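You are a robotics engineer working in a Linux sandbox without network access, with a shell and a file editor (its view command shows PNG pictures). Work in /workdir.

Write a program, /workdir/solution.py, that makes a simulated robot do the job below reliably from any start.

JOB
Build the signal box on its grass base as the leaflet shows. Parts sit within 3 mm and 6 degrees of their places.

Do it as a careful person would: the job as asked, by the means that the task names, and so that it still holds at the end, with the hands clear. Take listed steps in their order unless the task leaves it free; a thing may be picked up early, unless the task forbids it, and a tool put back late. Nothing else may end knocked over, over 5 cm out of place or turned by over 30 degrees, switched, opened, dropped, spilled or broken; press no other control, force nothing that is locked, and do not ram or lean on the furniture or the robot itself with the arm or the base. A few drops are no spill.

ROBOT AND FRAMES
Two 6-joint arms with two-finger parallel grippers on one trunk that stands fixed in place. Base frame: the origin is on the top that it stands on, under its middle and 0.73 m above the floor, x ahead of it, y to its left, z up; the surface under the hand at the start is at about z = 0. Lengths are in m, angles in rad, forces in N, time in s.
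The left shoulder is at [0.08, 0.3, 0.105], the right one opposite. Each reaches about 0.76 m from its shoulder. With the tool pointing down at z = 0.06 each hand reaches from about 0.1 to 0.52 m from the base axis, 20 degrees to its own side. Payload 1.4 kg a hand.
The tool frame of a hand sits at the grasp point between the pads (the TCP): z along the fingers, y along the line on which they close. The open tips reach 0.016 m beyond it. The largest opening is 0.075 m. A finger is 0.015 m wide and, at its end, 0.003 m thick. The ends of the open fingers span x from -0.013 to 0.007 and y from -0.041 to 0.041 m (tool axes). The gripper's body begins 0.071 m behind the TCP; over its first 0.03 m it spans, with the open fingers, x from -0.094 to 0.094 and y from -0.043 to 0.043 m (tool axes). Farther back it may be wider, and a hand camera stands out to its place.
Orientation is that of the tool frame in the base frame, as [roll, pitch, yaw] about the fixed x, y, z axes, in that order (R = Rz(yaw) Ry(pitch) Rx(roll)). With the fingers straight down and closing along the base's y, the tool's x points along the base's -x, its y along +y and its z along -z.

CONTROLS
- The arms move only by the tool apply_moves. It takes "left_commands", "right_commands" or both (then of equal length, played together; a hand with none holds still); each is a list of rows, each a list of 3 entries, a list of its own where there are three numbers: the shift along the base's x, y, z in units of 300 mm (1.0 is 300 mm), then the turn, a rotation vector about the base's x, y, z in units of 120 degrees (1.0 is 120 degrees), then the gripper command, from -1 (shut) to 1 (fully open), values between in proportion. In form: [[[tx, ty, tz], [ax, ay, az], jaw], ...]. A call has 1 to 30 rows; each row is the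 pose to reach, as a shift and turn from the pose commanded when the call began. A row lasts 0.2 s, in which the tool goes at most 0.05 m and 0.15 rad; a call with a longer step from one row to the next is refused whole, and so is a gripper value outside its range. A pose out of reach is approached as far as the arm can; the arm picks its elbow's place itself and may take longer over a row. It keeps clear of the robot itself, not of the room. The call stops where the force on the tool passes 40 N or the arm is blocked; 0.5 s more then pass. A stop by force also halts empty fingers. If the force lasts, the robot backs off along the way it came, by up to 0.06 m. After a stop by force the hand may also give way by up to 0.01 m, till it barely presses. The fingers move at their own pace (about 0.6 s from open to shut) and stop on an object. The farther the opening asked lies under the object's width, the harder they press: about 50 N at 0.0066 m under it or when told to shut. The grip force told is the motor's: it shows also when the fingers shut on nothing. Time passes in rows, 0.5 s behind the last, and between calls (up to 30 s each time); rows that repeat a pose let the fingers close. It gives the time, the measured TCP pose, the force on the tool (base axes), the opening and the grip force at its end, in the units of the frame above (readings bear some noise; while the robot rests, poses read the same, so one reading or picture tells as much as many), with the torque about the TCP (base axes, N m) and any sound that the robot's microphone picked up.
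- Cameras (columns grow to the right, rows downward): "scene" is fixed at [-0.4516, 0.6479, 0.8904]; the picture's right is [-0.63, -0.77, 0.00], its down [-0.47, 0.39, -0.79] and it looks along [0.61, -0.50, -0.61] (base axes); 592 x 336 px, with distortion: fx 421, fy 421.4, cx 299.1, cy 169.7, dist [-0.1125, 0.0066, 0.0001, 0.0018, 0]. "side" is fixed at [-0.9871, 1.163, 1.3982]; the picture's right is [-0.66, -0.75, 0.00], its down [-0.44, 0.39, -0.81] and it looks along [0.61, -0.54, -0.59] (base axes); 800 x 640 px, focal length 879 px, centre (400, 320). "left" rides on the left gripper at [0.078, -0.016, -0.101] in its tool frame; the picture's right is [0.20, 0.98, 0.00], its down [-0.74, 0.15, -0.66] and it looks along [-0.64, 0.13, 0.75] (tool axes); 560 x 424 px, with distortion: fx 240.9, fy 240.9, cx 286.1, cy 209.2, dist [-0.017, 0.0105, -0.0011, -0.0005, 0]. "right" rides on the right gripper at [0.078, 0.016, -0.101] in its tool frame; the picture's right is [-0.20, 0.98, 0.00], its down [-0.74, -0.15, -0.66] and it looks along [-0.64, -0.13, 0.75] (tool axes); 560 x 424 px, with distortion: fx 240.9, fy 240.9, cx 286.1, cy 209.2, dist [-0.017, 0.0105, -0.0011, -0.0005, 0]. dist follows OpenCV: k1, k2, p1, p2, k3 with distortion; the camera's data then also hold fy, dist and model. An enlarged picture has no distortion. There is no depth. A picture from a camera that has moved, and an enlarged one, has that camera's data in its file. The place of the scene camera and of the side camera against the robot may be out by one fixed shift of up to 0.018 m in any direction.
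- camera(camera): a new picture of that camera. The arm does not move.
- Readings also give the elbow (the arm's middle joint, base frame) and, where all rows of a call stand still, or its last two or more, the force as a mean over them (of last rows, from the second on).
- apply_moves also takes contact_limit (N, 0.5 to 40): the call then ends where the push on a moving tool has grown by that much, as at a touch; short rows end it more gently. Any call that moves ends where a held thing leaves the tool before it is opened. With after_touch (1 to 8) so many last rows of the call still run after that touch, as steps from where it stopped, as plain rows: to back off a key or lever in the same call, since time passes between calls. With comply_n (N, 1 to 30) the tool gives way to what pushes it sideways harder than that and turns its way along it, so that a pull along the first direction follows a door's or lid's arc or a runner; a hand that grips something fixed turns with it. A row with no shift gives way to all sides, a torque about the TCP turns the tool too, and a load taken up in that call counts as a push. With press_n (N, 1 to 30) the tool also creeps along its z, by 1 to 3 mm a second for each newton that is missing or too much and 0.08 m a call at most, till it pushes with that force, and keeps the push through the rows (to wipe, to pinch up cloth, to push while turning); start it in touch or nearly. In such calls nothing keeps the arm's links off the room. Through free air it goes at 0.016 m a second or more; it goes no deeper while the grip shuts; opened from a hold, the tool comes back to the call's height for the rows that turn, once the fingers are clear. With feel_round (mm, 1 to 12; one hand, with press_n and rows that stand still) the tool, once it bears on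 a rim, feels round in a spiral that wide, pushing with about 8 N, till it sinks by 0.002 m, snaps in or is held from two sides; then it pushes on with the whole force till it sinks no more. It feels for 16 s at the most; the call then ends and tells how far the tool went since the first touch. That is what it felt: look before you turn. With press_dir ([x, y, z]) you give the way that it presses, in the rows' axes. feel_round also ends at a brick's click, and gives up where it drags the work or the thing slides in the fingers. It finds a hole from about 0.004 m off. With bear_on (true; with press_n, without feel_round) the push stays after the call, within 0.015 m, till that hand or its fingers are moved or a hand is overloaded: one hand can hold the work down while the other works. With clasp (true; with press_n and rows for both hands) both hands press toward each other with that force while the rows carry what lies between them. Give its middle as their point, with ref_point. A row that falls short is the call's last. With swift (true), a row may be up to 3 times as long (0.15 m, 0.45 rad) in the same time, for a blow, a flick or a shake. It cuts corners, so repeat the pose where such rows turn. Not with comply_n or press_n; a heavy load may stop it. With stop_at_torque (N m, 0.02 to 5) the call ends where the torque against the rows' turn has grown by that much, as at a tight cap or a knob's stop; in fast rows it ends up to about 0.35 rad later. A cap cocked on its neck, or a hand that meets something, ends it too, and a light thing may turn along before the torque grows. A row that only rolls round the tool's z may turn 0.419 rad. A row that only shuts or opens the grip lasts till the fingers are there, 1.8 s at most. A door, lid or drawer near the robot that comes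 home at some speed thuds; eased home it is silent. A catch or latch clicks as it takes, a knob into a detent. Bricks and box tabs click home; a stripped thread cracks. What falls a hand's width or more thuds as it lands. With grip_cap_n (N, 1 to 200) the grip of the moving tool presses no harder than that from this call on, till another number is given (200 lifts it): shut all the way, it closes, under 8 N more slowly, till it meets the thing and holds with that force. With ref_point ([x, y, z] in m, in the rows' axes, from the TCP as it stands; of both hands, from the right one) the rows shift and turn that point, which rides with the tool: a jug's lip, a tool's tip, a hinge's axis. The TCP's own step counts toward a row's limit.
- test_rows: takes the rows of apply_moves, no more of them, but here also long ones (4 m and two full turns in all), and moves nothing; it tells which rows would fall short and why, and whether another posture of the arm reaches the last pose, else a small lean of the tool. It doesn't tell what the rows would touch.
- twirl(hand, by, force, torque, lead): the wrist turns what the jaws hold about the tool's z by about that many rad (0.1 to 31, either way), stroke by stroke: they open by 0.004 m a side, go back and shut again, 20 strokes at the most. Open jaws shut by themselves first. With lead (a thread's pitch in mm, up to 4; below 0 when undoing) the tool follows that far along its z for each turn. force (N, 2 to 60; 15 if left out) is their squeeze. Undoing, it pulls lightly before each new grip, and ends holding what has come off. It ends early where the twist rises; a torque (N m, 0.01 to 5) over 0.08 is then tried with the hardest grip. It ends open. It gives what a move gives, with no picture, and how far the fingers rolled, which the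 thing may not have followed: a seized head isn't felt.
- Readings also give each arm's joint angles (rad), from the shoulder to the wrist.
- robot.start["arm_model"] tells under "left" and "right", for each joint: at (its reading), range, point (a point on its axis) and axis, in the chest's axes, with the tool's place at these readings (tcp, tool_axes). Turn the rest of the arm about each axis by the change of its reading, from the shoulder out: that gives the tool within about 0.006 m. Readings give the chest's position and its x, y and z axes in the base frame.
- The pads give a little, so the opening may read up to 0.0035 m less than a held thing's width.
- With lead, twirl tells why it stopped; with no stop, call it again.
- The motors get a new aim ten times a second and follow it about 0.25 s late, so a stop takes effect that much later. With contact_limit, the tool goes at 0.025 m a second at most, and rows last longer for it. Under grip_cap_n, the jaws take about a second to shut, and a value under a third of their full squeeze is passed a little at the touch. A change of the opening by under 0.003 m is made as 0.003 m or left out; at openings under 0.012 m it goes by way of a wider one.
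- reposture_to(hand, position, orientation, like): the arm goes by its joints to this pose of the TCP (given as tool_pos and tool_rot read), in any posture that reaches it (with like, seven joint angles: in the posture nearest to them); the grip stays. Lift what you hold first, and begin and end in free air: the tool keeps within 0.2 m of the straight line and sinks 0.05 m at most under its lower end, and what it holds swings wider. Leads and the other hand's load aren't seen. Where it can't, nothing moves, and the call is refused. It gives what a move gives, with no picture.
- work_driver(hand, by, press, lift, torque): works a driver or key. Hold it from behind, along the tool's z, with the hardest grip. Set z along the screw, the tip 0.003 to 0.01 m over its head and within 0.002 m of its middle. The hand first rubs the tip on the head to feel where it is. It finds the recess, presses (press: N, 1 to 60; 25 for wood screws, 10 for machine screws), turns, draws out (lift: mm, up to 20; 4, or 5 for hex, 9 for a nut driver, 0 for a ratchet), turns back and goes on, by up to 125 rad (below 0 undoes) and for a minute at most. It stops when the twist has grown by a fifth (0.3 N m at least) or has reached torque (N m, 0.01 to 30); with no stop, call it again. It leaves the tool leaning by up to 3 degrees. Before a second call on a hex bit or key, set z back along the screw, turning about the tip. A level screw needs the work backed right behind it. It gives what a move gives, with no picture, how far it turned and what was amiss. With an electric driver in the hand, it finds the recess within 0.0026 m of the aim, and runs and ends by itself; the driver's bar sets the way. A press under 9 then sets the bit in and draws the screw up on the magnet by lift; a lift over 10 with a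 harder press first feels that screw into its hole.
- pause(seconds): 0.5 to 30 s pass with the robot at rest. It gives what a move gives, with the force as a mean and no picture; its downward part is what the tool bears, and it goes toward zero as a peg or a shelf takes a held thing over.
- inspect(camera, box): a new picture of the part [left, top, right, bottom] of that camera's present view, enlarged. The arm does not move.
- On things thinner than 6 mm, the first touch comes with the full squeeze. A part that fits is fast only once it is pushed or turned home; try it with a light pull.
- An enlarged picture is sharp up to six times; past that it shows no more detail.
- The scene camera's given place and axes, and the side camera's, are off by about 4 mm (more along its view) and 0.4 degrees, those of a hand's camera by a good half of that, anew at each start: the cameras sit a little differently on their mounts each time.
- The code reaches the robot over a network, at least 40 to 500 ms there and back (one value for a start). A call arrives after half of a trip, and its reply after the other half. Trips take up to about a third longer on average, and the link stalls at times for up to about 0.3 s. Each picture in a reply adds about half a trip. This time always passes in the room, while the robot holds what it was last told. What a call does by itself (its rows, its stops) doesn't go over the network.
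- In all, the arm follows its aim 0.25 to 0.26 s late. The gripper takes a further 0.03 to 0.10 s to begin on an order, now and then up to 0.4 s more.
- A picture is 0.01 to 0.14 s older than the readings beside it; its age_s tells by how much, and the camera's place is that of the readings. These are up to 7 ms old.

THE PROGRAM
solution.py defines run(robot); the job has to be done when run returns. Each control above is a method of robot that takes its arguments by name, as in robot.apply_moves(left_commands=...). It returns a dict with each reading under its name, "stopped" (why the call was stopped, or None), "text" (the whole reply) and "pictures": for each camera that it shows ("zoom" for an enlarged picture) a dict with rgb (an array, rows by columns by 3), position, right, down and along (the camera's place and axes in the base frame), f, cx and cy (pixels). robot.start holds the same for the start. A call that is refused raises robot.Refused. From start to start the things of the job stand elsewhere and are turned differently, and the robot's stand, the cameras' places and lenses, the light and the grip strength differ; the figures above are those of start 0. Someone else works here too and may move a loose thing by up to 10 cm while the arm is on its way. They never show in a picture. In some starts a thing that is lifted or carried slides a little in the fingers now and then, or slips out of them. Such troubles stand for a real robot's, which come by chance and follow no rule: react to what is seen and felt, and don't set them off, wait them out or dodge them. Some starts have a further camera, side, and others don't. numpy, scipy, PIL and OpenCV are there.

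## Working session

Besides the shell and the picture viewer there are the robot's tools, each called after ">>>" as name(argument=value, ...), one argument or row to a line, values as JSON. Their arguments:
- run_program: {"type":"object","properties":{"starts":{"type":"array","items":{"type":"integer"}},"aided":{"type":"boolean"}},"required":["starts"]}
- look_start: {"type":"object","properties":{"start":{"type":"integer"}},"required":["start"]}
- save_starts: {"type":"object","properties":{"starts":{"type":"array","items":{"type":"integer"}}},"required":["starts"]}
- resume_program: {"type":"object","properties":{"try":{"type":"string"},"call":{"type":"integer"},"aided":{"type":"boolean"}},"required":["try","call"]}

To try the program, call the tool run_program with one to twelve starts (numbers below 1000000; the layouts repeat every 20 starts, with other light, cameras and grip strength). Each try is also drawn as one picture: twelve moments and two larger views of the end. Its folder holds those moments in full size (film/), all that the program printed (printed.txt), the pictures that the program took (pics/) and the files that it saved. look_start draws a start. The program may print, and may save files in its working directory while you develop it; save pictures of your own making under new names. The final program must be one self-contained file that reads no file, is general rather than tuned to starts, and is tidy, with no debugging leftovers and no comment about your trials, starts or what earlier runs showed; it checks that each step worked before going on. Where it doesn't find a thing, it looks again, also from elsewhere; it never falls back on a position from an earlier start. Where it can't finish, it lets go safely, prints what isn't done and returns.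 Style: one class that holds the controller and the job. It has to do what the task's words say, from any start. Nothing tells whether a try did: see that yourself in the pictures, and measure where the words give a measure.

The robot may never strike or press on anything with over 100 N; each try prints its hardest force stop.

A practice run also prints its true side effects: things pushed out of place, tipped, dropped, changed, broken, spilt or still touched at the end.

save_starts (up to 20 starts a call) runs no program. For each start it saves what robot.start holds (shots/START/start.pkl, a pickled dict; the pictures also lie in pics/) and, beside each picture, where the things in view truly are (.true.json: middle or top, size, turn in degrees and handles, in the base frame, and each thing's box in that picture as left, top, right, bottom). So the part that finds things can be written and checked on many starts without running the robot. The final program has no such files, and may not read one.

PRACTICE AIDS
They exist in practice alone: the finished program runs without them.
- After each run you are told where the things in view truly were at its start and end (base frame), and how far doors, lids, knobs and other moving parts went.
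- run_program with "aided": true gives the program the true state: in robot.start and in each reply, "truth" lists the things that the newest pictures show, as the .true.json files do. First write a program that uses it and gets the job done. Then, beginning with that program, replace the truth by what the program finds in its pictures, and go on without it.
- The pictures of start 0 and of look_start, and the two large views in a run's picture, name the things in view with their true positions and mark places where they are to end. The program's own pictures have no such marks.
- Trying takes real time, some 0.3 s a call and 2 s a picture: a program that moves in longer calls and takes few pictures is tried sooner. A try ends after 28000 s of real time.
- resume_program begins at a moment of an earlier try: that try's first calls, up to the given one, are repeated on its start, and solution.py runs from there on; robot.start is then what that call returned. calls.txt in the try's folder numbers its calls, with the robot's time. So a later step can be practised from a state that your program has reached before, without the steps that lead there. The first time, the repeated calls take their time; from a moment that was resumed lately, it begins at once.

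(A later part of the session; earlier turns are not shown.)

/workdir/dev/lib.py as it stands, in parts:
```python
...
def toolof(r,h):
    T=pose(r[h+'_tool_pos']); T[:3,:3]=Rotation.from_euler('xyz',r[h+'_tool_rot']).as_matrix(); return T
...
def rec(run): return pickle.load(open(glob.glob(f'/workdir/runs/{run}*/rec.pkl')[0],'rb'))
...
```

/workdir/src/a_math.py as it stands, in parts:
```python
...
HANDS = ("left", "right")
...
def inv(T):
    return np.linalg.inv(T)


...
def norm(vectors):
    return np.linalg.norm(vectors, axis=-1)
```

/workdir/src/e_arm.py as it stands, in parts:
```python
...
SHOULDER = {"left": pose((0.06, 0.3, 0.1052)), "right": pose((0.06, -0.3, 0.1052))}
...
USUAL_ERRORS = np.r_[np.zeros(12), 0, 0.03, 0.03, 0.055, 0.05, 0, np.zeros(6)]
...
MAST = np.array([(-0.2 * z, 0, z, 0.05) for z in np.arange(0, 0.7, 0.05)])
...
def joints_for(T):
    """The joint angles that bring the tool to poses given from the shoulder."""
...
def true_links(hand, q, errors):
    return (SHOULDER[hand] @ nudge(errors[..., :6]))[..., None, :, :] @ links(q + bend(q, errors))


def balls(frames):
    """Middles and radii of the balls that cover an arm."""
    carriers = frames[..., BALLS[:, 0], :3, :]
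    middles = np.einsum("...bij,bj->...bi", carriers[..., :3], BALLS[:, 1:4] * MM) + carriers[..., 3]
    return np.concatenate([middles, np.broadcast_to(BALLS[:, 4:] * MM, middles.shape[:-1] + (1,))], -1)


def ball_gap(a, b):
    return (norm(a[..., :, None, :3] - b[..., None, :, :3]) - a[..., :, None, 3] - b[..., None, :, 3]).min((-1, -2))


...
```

>>> run_program(
  starts=[20,22,23],
  aided=true,
)

```text
start 20: the program ran to its end; ended at 1222 s after 518 calls; force stops 0; side effects: none; picture: runs/017_start20/film.png
truly, at the start (base frame, m): signal box base middle [0.298, -0.044, 0.035], turned -161.0 degrees; brick staircase middle [0.407, -0.414, 0.047], turned -88.0 degrees; window wall middle [0.389, 0.287, 0.035], turned -90.0 degrees; long plain wall middle [0.442, 0.287, 0.035], turned -90.0 degrees; door wall middle [0.414, 0.193, 0.035], turned 0.0 degrees; short plain wall middle [0.414, 0.143, 0.035], turned 0.0 degrees; cabin floor middle [0.262, 0.277, 0.025], turned -87.0 degrees; lever frame middle [0.312, 0.157, 0.023], turned -96.0 degrees; iron stove middle [0.327, 0.345, 0.025], turned -27.0 degrees; glazed cabin middle [0.399, -0.263, 0.03], turned -26.0 degrees; slate roof middle [0.242, -0.288, 0.028], turned -171.0 degrees; brick chimney middle [0.428, -0.366, 0.027], turned 160.0 degrees; water butt middle [0.271, -0.443, 0.021], turned 151.0 degrees; signal box roof board middle [0.333, -0.328, 0.013], turned -88.0 degrees; signal box wall board middle [0.334, 0.235, 0.013], turned -90.0 degrees; signal box leaflet middle [0.628, -0.07, 0.133], turned -89.0 degrees
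truly, at the end (base frame, m): signal box base middle [0.298, -0.044, 0.035], turned -161.0 degrees; brick staircase middle [0.22, -0.061, 0.055], turned -161.0 degrees; window wall middle [0.289, -0.015, 0.043], turned 19.0 degrees; long plain wall middle [0.309, -0.074, 0.043], turned 19.0 degrees; door wall middle [0.35, -0.027, 0.043], turned -72.0 degrees; cabin floor middle [0.298, -0.045, 0.082], turned -161.0 degrees; lever frame middle [0.3, -0.026, 0.093], turned 19.0 degrees; iron stove middle [0.269, -0.07, 0.095], turned -103.0 degrees; glazed cabin middle [0.298, -0.046, 0.096], turned -161.0 degrees; slate roof middle [0.298, -0.046, 0.133], turned -161.0 degrees; brick chimney middle [0.263, -0.058, 0.158], turned 109.0 degrees; water butt middle [0.368, 0.003, 0.029], turned -99.0 degrees; signal box roof board middle [0.333, -0.328, 0.013], turned -88.0 degrees; signal box wall board middle [0.334, 0.235, 0.013], turned -90.0 degrees; signal box leaflet middle [0.628, -0.07, 0.133], turned -89.0 degrees; yellow plug middle [0.348, 0.698, 0.007], turned -90.0 degrees
cpu 160 seated 12

start 22: the program ran to its end; ended at 1125 s after 550 calls; force stops 0; side effects: none; picture: runs/017_start22/film.png
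truly, at the start (base frame, m): signal box base middle [0.341, -0.046, 0.035], turned -158.0 degrees; brick staircase middle [0.407, -0.415, 0.047], turned -90.0 degrees; window wall middle [0.389, 0.287, 0.035], turned -90.0 degrees; long plain wall middle [0.442, 0.287, 0.035], turned -90.0 degrees; door wall middle [0.414, 0.193, 0.035], turned 0.0 degrees; short plain wall middle [0.414, 0.143, 0.035], turned 0.0 degrees; cabin floor middle [0.262, 0.277, 0.025], turned -87.0 degrees; lever frame middle [0.312, 0.157, 0.023], turned -96.0 degrees; iron stove middle [0.159, 0.229, 0.017], turned 96.0 degrees; glazed cabin middle [0.415, -0.246, 0.03], turned 167.0 degrees; slate roof middle [0.251, -0.262, 0.028], turned 16.0 degrees; brick chimney middle [0.435, -0.325, 0.027], turned -118.0 degrees; water butt middle [0.195, -0.391, 0.021], turned 115.0 degrees; signal box roof board middle [0.337, -0.327, 0.013], turned -90.0 degrees; signal box wall board middle [0.334, 0.235, 0.013], turned -90.0 degrees; signal box leaflet middle [0.618, -0.015, 0.133], turned -90.0 degrees
truly, at the end (base frame, m): signal box base middle [0.341, -0.046, 0.035], turned -158.0 degrees; brick staircase middle [0.265, -0.067, 0.055], turned -158.0 degrees; window wall middle [0.329, -0.017, 0.043], turned 22.0 degrees; long plain wall middle [0.352, -0.075, 0.043], turned 22.0 degrees; door wall middle [0.392, -0.026, 0.043], turned -68.0 degrees; short plain wall middle [0.29, -0.066, 0.043], turned -68.0 degrees; cabin floor middle [0.341, -0.047, 0.082], turned -158.0 degrees; lever frame middle [0.342, -0.029, 0.093], turned 21.0 degrees; iron stove middle [0.313, -0.074, 0.095], turned 124.0 degrees; glazed cabin middle [0.341, -0.047, 0.096], turned -158.0 degrees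; slate roof middle [0.341, -0.048, 0.133], turned -158.0 degrees; brick chimney middle [0.307, -0.061, 0.158], turned -158.0 degrees; water butt middle [0.409, 0.005, 0.029], turned -85.0 degrees; signal box roof board middle [0.338, -0.327, 0.013], turned -90.0 degrees; signal box wall board middle [0.334, 0.235, 0.013], turned -90.0 degrees; green plug middle [0.264, 0.704, 0.007], turned -90.0 degrees
cpu 164 seated 12

start 23: the program ran to its end; ended at 988 s after 441 calls; force stops 0; side effects: none; picture: runs/017_start23/film.png
truly, at the start (base frame, m): signal box base middle [0.258, -0.019, 0.035], turned 1.0 degrees; brick staircase middle [0.362, -0.448, 0.047], turned -102.0 degrees; window wall middle [0.389, 0.287, 0.035], turned -90.0 degrees; long plain wall middle [0.442, 0.287, 0.035], turned -90.0 degrees; door wall middle [0.414, 0.193, 0.035], turned 0.0 degrees; short plain wall middle [0.414, 0.143, 0.035], turned 0.0 degrees; cabin floor middle [0.262, 0.277, 0.025], turned -87.0 degrees; lever frame middle [0.312, 0.157, 0.023], turned -96.0 degrees; iron stove middle [0.155, 0.136, 0.017], turned 164.0 degrees; glazed cabin middle [0.41, -0.357, 0.03], turned -99.0 degrees; slate roof middle [0.278, -0.291, 0.028], turned -126.0 degrees; brick chimney middle [0.405, -0.206, 0.007], turned -99.0 degrees; water butt middle [0.173, -0.443, 0.021], turned -117.0 degrees; signal box wall board middle [0.334, 0.235, 0.013], turned -90.0 degrees; signal box roof board middle [0.312, -0.347, 0.013], turned -102.0 degrees; signal box leaflet middle [0.628, -0.048, 0.133], turned -91.0 degrees
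truly, at the end (base frame, m): signal box base middle [0.259, -0.02, 0.035], turned 1.0 degrees; brick staircase middle [0.337, -0.026, 0.055], turned 1.0 degrees; window wall middle [0.26, -0.05, 0.043], turned 1.0 degrees; long plain wall middle [0.257, 0.011, 0.043], turned 1.0 degrees; door wall middle [0.204, -0.021, 0.043], turned -89.0 degrees; short plain wall middle [0.314, -0.018, 0.043], turned -89.0 degrees; cabin floor middle [0.259, -0.019, 0.082], turned 2.0 degrees; lever frame middle [0.252, -0.037, 0.093], turned 2.0 degrees; iron stove middle [0.295, -0.004, 0.095], turned 134.0 degrees; glazed cabin middle [0.259, -0.019, 0.096], turned 2.0 degrees; slate roof middle [0.26, -0.019, 0.133], turned 2.0 degrees; brick chimney middle [0.296, -0.018, 0.158], turned 2.0 degrees; water butt middle [0.178, -0.044, 0.029], turned 30.0 degrees; signal box roof board middle [0.312, -0.347, 0.013], turned -102.0 degrees; signal box wall board middle [0.334, 0.235, 0.013], turned -90.0 degrees; signal box leaflet middle [0.628, -0.048, 0.133], turned -91.0 degrees
cpu 144 seated 12
```

```bash
cd /workdir; for s in 20 22 23; do echo "#### $s"; cat runs/017_start$s/log.txt | grep -E "FEEL|!!|CHEAT|refind|MISS|== fit" | cut -c1-260 | head -40; done
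```

```text
#### 20
55 == fit butt
76 obs l zoom base butt(MISS) cabin
85 == fit stairs
112 == fit stairs
142 == fit short wall
176 == fit long wall
210 == fit door wall
245 == fit window wall
277 == fit floor
294 obs r zoom base stairs short long door(MISS) window floor levers cabin
299 obs r zoom base stairs short(MISS) floor cabin
309 == fit stove
334 FEEL [0.73 0.57 -5.49] None time: 822.4 left_tool_pos: [0.2743, -0.0694, 0.1072] left_tool_rot: [-3.131, -0.145, 0.028] left_ft_force: [-2.8, 2.2, 2.2] left_mean force: [-0.43, 0.0, 5.33] left_torque: [-0.01, 0.05, 0.0] left_opening: 0.0144 left_gripper_fo
341 == fit levers
371 == fit cabin
384 !! the right arm has no free way
385 == fit cabin
396 obs l zoom butt stairs window floor stove(MISS) levers(MISS) cabin roof
399 obs l zoom butt stairs window stove levers(MISS) cabin roof chimney
403 obs l zoom base butt stairs window floor stove levers(MISS) cabin roof chimney
403 == fit roof
456 == fit roof
472 obs l zoom base butt stairs window levers(MISS) cabin roof chimney
487 == fit chimney
503 obs l zoom levers(MISS) cabin roof chimney
507 obs l zoom levers(MISS) cabin roof chimney
512 obs l zoom levers(MISS) cabin roof
516 obs l zoom levers(MISS) cabin roof chimney
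#### 22
55 CHEAT long wall
55 == fit butt
69 obs r wide base butt(MISS) short door
74 obs r zoom base butt(MISS)
83 == fit stairs
109 FEEL [-2.78 0.67 -4.34] None time: 255.1 left_tool_pos: [0.1426, 0.1478, 0.1816] left_tool_rot: [-2.777, 0.419, 2.824] left_ft_force: [0.2, 0.5, 0.2] left_mean force: [0.06, 0.0, -0.02] left_torque: [0.01, 0.01, -0.06] left_opening: 0.075 left_gripper_forc
122 FEEL [-2.5 0.86 -3.63] None time: 295.3 left_tool_pos: [0.1432, 0.148, 0.1817] left_tool_rot: [-2.777, 0.419, 2.827] left_ft_force: [0.5, 0.1, 0.1] left_mean force: [-0.15, 0.02, -0.16] left_torque: [0.02, 0.0, 0.03] left_opening: 0.075 left_gripper_force:
137 == fit short wall
161 FEEL [-0.64 0.66 -53.39] stopped in row 2 (left hand): it sank and bears again, or is held from two sides; the commanded pose is now the measured one time: 374.0 left_tool_pos: [0.2899, -0.0516, 0.0623] left_tool_rot: [-3.094, 0.345, 1.967] left_ft_force: 
168 == fit long wall
203 == fit door wall
233 == fit window wall
262 obs l zoom base butt(MISS) long door window cabin roof
266 obs l zoom base butt(MISS) stairs short long door window cabin roof
267 == fit floor
281 obs l wide base butt stairs door(MISS) window floor cabin roof
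296 == fit stove
298 !! the left arm was stopped: stopped in row 16 (left hand): the arm was blocked (arm near the robot's body); the commanded pose is now the measured one
300 == fit stove
330 == fit levers
357 obs r zoom base stairs floor levers(MISS)
361 == fit cabin
378 obs l zoom base butt stairs window floor stove levers(MISS) cabin
380 obs r zoom base stairs floor stove levers(MISS) cabin
389 == fit roof
442 !! the roof doesn't go in
444 == fit roof
488 == fit roof
506 obs l zoom base butt stairs window floor stove levers(MISS) cabin roof
511 obs l zoom base butt stairs window floor levers(MISS) cabin roof
516 obs l zoom base butt stairs window floor levers(MISS) cabin roof
520 obs l zoom base butt stairs window floor levers(MISS) cabin roof
520 == fit chimney
524 obs r wide base long levers(MISS) cabin roof chimney
537 obs l zoom levers(MISS) cabin roof chimney
541 obs l zoom levers(MISS) cabin roof chimney
544 obs l zoom levers(MISS) cabin roof
548 obs l zoom levers(MISS) cabin roof chimney
#### 23
57 == fit butt
84 == fit stairs
115 == fit short wall
140 FEEL [0.47 1.55 -53.46] stopped in row 2 (left hand): it sank and bears again, or is held from two sides; the commanded pose is now the measured one time: 323.0 left_tool_pos: [0.3178, -0.003, 0.0724] left_tool_rot: [-3.077, 0.239, 1.626] left_ft_force: [-
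147 == fit long wall
179 == fit door wall
213 == fit window wall
250 == fit floor
278 == fit stove
308 == fit levers
336 FEEL [0.28 0.8 -1.67] None time: 766.2 left_tool_pos: [0.2618, -0.0214, 0.0995] left_tool_rot: [-3.129, -0.098, 0.057] left_ft_force: [-1.4, -1.1, 3.8] left_mean force: [-1.18, 0.22, 5.39] left_torque: [0.01, 0.12, 0.01] left_opening: 0.0127 left_gripper_f
343 == fit cabin
366 obs r zoom base butt stairs door floor stove(MISS) levers cabin chimney
371 obs r zoom base butt door stove(MISS) levers cabin chimney
375 obs r zoom base butt door floor stove(MISS) levers cabin chimney
376 == fit roof
393 obs l zoom base butt stairs long floor levers(MISS) cabin roof chimney
408 == fit chimney
439 obs l zoom base stairs long(MISS) floor roof chimney
```

View /workdir/runs/017_start23/film.png

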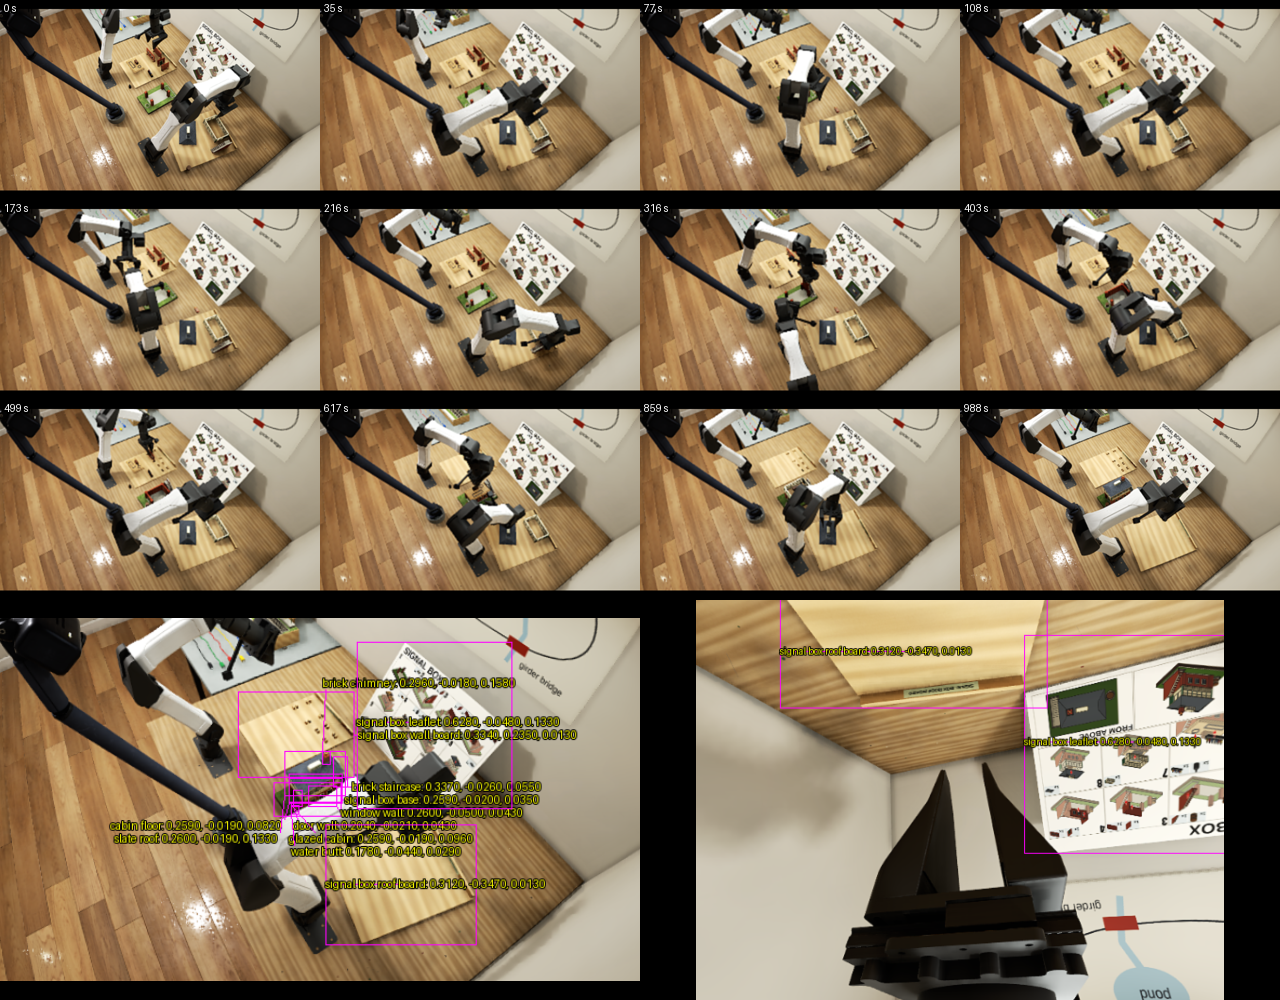

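```bash
cd /workdir; sed -n '/^389 == fit roof/,/^488/p' runs/017_start22/log.txt | grep -v -E "settle|MISS" | cut -c1-130 | head -50; grep -h " plan " runs/017_start2[03]/log.txt | cut -c1-100 | awk 'NR%2==1'
```

```text
389 == fit roof
389 plan roof right cost 5.0 spot [-1. 0. 45.] dir [0. 0. -1.] w 0.014 0.9s
389 > pick roof
396 reach z 59.9 [0. 0.3 0.1] F [-0.5 -0.4 1.3] op 28.0
397 reach z 54.9 [-0.2 0.1 0.2] F [-0.4 0.9 0.2] op 28.0
399 reach z 94.7 [2.2 0.8 -1.7] F [0.3 -0.6 -1.3] op 13.0
399 plan roof right cost 4.0 spot [-1. 0. 45.] dir [-0. 0. -1.] w 0.014 0.8s
399 > put roof
404 rel P P [177.1 262.7 -67.3] [0.6 -0.1 54.7] err [-1.5 2.9 2.2] tilt 1
408 rel P P [177.5 262.5 -104.1] [0.1 -0.2 53.6] err [-2. 1.1 2.4] tilt 0
409 reach z 49.3 [-0.9 -0.6 5.7] F [0.6 -0.6 2.6] op 13.0 stopped in row 4 (right hand): the force
411 rel P P [177.6 263. -105.] [0. -0.1 53.5] err [-0.9 1.3 2.5] tilt 0
414 rel P P [176.4 262.7 -103.1] [-0.2 -0. 53.7] err [-2.1 1. 2.4] tilt 0
415 reach z 49.3 [-0.7 -0.8 5.7] F [-0.6 1.2 1.5] op 13.0 stopped in row 5 (right hand): the force
417 rel P P [177.3 262.8 -105.1] [-0.3 -0.1 53.5] err [-0.9 2.1 2.5] tilt 0
421 rel P P [176.4 262.3 -103.5] [-0.1 0.1 54.2] err [-0.8 1.1 3.] tilt 0
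422 reach z 49.3 [-0.6 0.9 5.6] F [-0.4 1. 1.6] op 13.0 stopped in row 5 (right hand): the force
424 rel P P [176.6 261.4 -105.1] [-0.2 0. 54.4] err [-1.1 1.6 2.4] tilt 0
427 rel P P [176.2 262.7 -103.2] [-0.1 0. 54.1] err [-1. 1.5 2.3] tilt 0
428 reach z 49.2 [0.1 -0.5 5.5] F [-0.2 0.5 1.8] op 13.0 stopped in row 5 (right hand): the force
430 rel P P [176.2 263. -105.] [0. 0. 54.] err [-0.9 1.9 2.5] tilt 0
433 rel P P [176.4 262. -102.8] [-0.2 -0. 53.8] err [-1.7 1.2 2.7] tilt 0
434 reach z 49.2 [-0.2 -0.2 5.5] F [-1.2 0.9 1.6] op 13.0 stopped in row 5 (right hand): the force
436 rel P P [176.3 262.5 -105.2] [-0.2 -0. 53.8] err [-0.9 1.4 2.3] tilt 0
439 rel P P [175.8 263.2 -103.4] [0.2 0. 53.8] err [-1.3 1.9 2.1] tilt 0
440 reach z 49.2 [0.3 -0.3 5.6] F [-1.4 -0.2 1.2] op 13.0 stopped in row 5 (right hand): the force
442 rel P P [176.2 262.9 -105.1] [0. 0. 53.7] err [-1. 1.7 2.5] tilt 0
442 !! the roof doesn't go in
442 > recover
443 reach z 143.4 [0.5 -0.2 -0.7] F [-0.9 -0.4 -0.9] op 22.7
444 reach z 114.8 [1.7 -0.8 -1.6] F [0.4 0. -1.1] op 13.0
444 == fit roof
444 plan roof right cost 4.1 spot [-1. -0. 44.] dir [-0.01 0. -1.] w 0.014 0.7s
444 > put roof
450 rel Pb Pb [88.8 236.2 -67.1] [-0.5 -1.1 -104.7] err [-1.2 1.2 2.4] tilt 1
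454 rel P Pb [86.2 238.3 -103.7] [-0.2 -0.2 -104.2] err [-0.9 2. 1.7] tilt 0
455 reach z 49.4 [-0.1 -1.1 5.2] F [-2. -0.3 2.2] op 13.0 stopped in row 5 (right hand): the force
457 rel P Pb [87. 239.4 -105.5] [0.2 -0.2 -104.2] err [-0.6 2.1 2.] tilt 0
461 rel P Pb [87. 239. -103.9] [0.3 -0.2 -104.2] err [-0.6 1.7 1.6] tilt 0
462 reach z 49.4 [-0.6 -0.7 5.3] F [1.7 -0.1 2.5] op 13.2 stopped in row 4 (right hand): the force
464 rel P Pb [87.6 239. -105.4] [0.3 -0.2 -104.2] err [-0.9 2.1 2.] tilt 0
468 rel P Pb [86.9 238. -102.9] [-0.1 -0.3 -104.3] err [-1.1 2.1 1.5] tilt 0
469 reach z 49.4 [-0.7 0.2 5.2] F [-1.2 0.4 0.2] op 13.2 stopped in row 5 (right hand): the force
471 rel P Pb [87.5 238.1 -105.4] [0.1 -0.3 -104.3] err [-0.6 2.2 2.1] tilt 0
474 rel P Pb [87. 238.5 -103.5] [-0. -0.5 -104.5] err [-1.5 1.7 2.] tilt 0
475 reach z 49.3 [-0.1 -0.3 5.5] F [-0.1 0.7 2.4] op 13.2 stopped in row 5 (right hand): the force
477 rel P Pb [87.2 238.5 -105.1] [0.2 -0.5 -104.4] err [-0.4 1.3 2.4] tilt 0
481 rel P Pb [86.6 238.4 -103.6] [-0.2 -0.2 -104.5] err [-0.9 1.2 1.8] tilt 0
482 reach z 49.3 [-0.8 -0.4 5.1] F [-1.7 -0.5 0.6] op 13.0 stopped in row 5 (right hand): the force
484 rel P Pb [87.6 238.2 -105.7] [0.1 -0.2 -104.4] err [-0.8 1.3 1.8] tilt 0
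55 plan butt right cost 0.5 seat [2. -1. 25.] dir [-0.11 0.07 -0.99] w 0.0194 3.4s
85 plan stairs right cost 6.6 seat [0. 15. 61.] dir [0. 0. -1.] w 0.022 0.2s
112 plan stairs right cost 0.0 seat [0. 17. 49.] dir [0. 0. -1.] w 0.022 0.0s
142 plan short wall left cost 1.4 seat [3. 0. 51.] dir [-0.26 0. -0.97] w 0.005 0.2s
176 plan long wall left cost 4.1 seat [3. 0. 38.] dir [-0.61 0. -0.79] w 0.005 0.4s
210 plan door wall left cost 0.8 seat [2. 0. 47.] dir [-0.26 0. -0.97] w 0.005 0.1s
245 plan window wall left cost 0.6 seat [-1. 0. 39.] dir [-0.13 0. -0.99] w 0.005 0.1s
277 plan floor left cost 1.2 seat [-4. 12. 33.] dir [0. 0.26 -0.97] w 0.03 0.1s
309 plan stove left cost 2.3 seat [-0. 0. 24.] dir [0.09 -0.09 -0.99] w 0.015 4.6s
341 plan levers left cost 3.2 seat [-3. 0. 24.] dir [0.26 0. -0.97] w 0.014 0.6s
371 plan cabin right cost 1.9 seat [-60. -1. 41.] dir [0. -0.13 -0.99] w 0.004 0.3s
385 plan cabin right cost 0.3 seat [-60. -2. 39.] dir [-0. -0.13 -0.99] w 0.004 0.0s
415 plan roof right cost 3.9 spot [1. 1. 44.] dir [0. 0. -1.] w 0.014 0.7s
467 plan roof right cost 0.3 seat [4. 1. 43.] dir [-0.26 0. -0.97] w 0.014 0.0s
498 plan chimney right cost 0.7 seat [-0. -3. 26.] dir [0. 0.26 -0.96] w 0.014 0.0s
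67 plan butt right cost 0.0 seat [1. -1. 25.] dir [-0. -0. -1.] w 0.0194 0.0s
96 plan stairs right cost 0.2 seat [1. 4. 44.] dir [0. 0.26 -0.97] w 0.022 0.0s
127 plan short wall left cost 5.9 seat [-4. 1. 59.] dir [0.26 -0. -0.96] w 0.005 0.0s
157 plan long wall left cost 0.2 seat [-2. -1. 38.] dir [0.26 -0. -0.97] w 0.005 0.0s
190 plan door wall left cost 0.6 seat [-2. 0. 45.] dir [0.26 -0. -0.97] w 0.005 0.0s
224 plan window wall left cost 0.5 seat [-1. -0. 47.] dir [-0.26 -0. -0.97] w 0.005 0.0s
261 plan floor left cost 0.2 seat [-7. 16. 33.] dir [0.26 0. -0.97] w 0.014 0.0s
290 plan stove right cost 0.3 seat [-2. -1. 23.] dir [0. 0. -1.] w 0.015 0.0s
319 plan levers left cost 1.0 seat [1. -0. 23.] dir [-0.13 -0. -0.99] w 0.014 0.0s
356 plan cabin right cost 0.1 seat [-1. -36. 41.] dir [0. -0. -1.] w 0.004 0.0s
387 plan roof right cost 0.7 seat [-1. 0. 46.] dir [0.26 0. -0.97] w 0.014 0.0s
418 plan chimney right cost 3.8 seat [0. 15. 25.] dir [0. -0.92 -0.39] w 0.014 0.0s
```

```bash
cd /workdir; ls runs/017_start22 | grep -v ^ck; cat runs/017_start22/printed.txt | cut -c1-200; grep -h -E "search" runs/017_start2*/log.txt | awk '{ if ($0 ~ / 0\.[0-6]/) print }'; sed -n '/^85 == fit stairs/,/^112 ==/p' runs/017_start20/log.txt | grep -E "plan|rel"; sed -n '/^296 == fit stove/,/^305/p' runs/017_start22/log.txt | cut -c1-200; cd dev; cat > t23.py <<'E'
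from lib import *
R=rec(sys.argv[1])
for i in map(int,sys.argv[2:]):
    n,k,r=R['log'][i-1]; print(i,n,r['stopped'])
    for h in HANDS:
        if h+'_commands' in k:
            T=toolof(r,h); q=joints_for(inv(SHOULDER[h])@T); B=balls(true_links(h,q,USUAL_ERRORS)); print(h,T[:3,3],T[:3,2],'q',q,'self',ball_gap(B[14:],B[:6]),'mast',ball_gap(B[2:],MAST),r[h+'_ft_force'])
E
OMP_NUM_THREADS=1 python3 t23.py 017_start22 297 298 299 300 301 302; python3 - <<'E'
from lib import *
for run in('013_start20','017_start20','017_start22','017_start23'):
    R=rec(run); last={}
    for i,(n,k,r) in enumerate([(0,0,R['start'])]+R['log'][:90]):
        for t in r.get('truth',[]):
            c=np.array(t['centre'])
            if t['name'] in last and norm(c-last[t['name']])>.02 and c[2]<.03 and i<66: print(run,i,r['time'],t['name'],last[t['name']],c)
            last[t['name']]=c
E
```

```text
calls.txt
film
film.png
log.txt
pics
printed.txt
rec.pkl
solution.py
cpu 164 seated 12
55 search butt 0.64 [1. -20. -2. 6.]
55 search cabin 0.56 [20. -7. 1. 0.]
55 search long wall 0.38 [-58. -695. 6. -85.]
57 search stairs 0.62 [-3. -5. -8. 10.]
85 plan stairs right cost 6.6 seat [0. 15. 61.] dir [0. 0. -1.] w 0.022 0.2s
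95 plan stairs right cost 2.0 spot [0. 14. 61.] dir [-0. 0. -1.] w 0.022 0.6s
101 rel Pbo Pbo [93.1 41.4 24.] [0.9 1.4 -144.5] err [0.2 1. 1.] tilt 1
105 rel Pbo Pbo [90. 39.7 -11.7] [-0.3 -0.2 -143.7] err [-0. 1.5 1.3] tilt 0
108 rel Pbo Pbo [91.2 40.5 -15.3] [-0.1 0. -143.6] err [0.8 1.3 0.7] tilt 0
112 rel Pbo Pbo [91. 40.4 -15.2] [0.1 -0.3 -143.7] err [0.5 1.3 0.8] tilt 0
296 == fit stove
296 plan stove left cost 2.8 seat [3. 3. 23.] dir [-0.18 -0.18 -0.97] w 0.015 3.1s
296 > pick stove
298 !! the left arm was stopped: stopped in row 16 (left hand): the arm was blocked (arm near the robot's body); the commanded pose is now the measured one
298 > recover
299 reach z 132.1 [2.5 -1.9 0.4] F [-0.7 0.3 -1.1] op 55.2
300 == fit stove
300 plan stove left cost 3.0 seat [3. 3. 23.] dir [-0.18 -0.18 -0.97] w 0.015 2.6s
300 > pick stove
305 settle 2 0.1
297 apply_moves None
right [ 0.31 -0.32  0.23] [ 0.63 -0.06 -0.78] q [-0.1  -0.45  1.6   1.31  0.01  0.  ] self 0.0729877145406392 mast 0.17372227257426298 [0.8, -0.2, 0.3]
298 apply_moves stopped in row 16 (left hand): the arm was blocked (arm near the robot's body); the commanded pose is now the measured one
left [0.17 0.23 0.07] [-0.08 -0.24 -0.97] q [-0.52 -0.55  2.18  1.46 -0.26  1.07] self 0.004184723149521119 mast 0.1688050845428068 [-1.2, 0.2, -1.2]
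299 apply_moves None
left [0.17 0.23 0.13] [-0.07 -0.25 -0.97] q [-0.52 -0.53  1.93  1.68 -0.26  1.07] self 0.02192033659852706 mast 0.17788133702880926 [-0.7, 0.3, -1.1]
300 apply_moves None
right [ 0.31 -0.32  0.23] [ 0.63 -0.06 -0.78] q [-0.1  -0.45  1.6   1.31  0.01  0.01] self 0.0730407910241118 mast 0.17388468998475376 [1.1, 0.2, 0.2]
301 apply_moves None
left [0.15 0.24 0.07] [-0.1  -0.24 -0.97] q [-0.51 -0.59  2.2   1.51 -0.26  1.08] self -0.0064297479426278226 mast 0.16698100137767163 [0.2, 0.2, 0.6]
302 camera None
```

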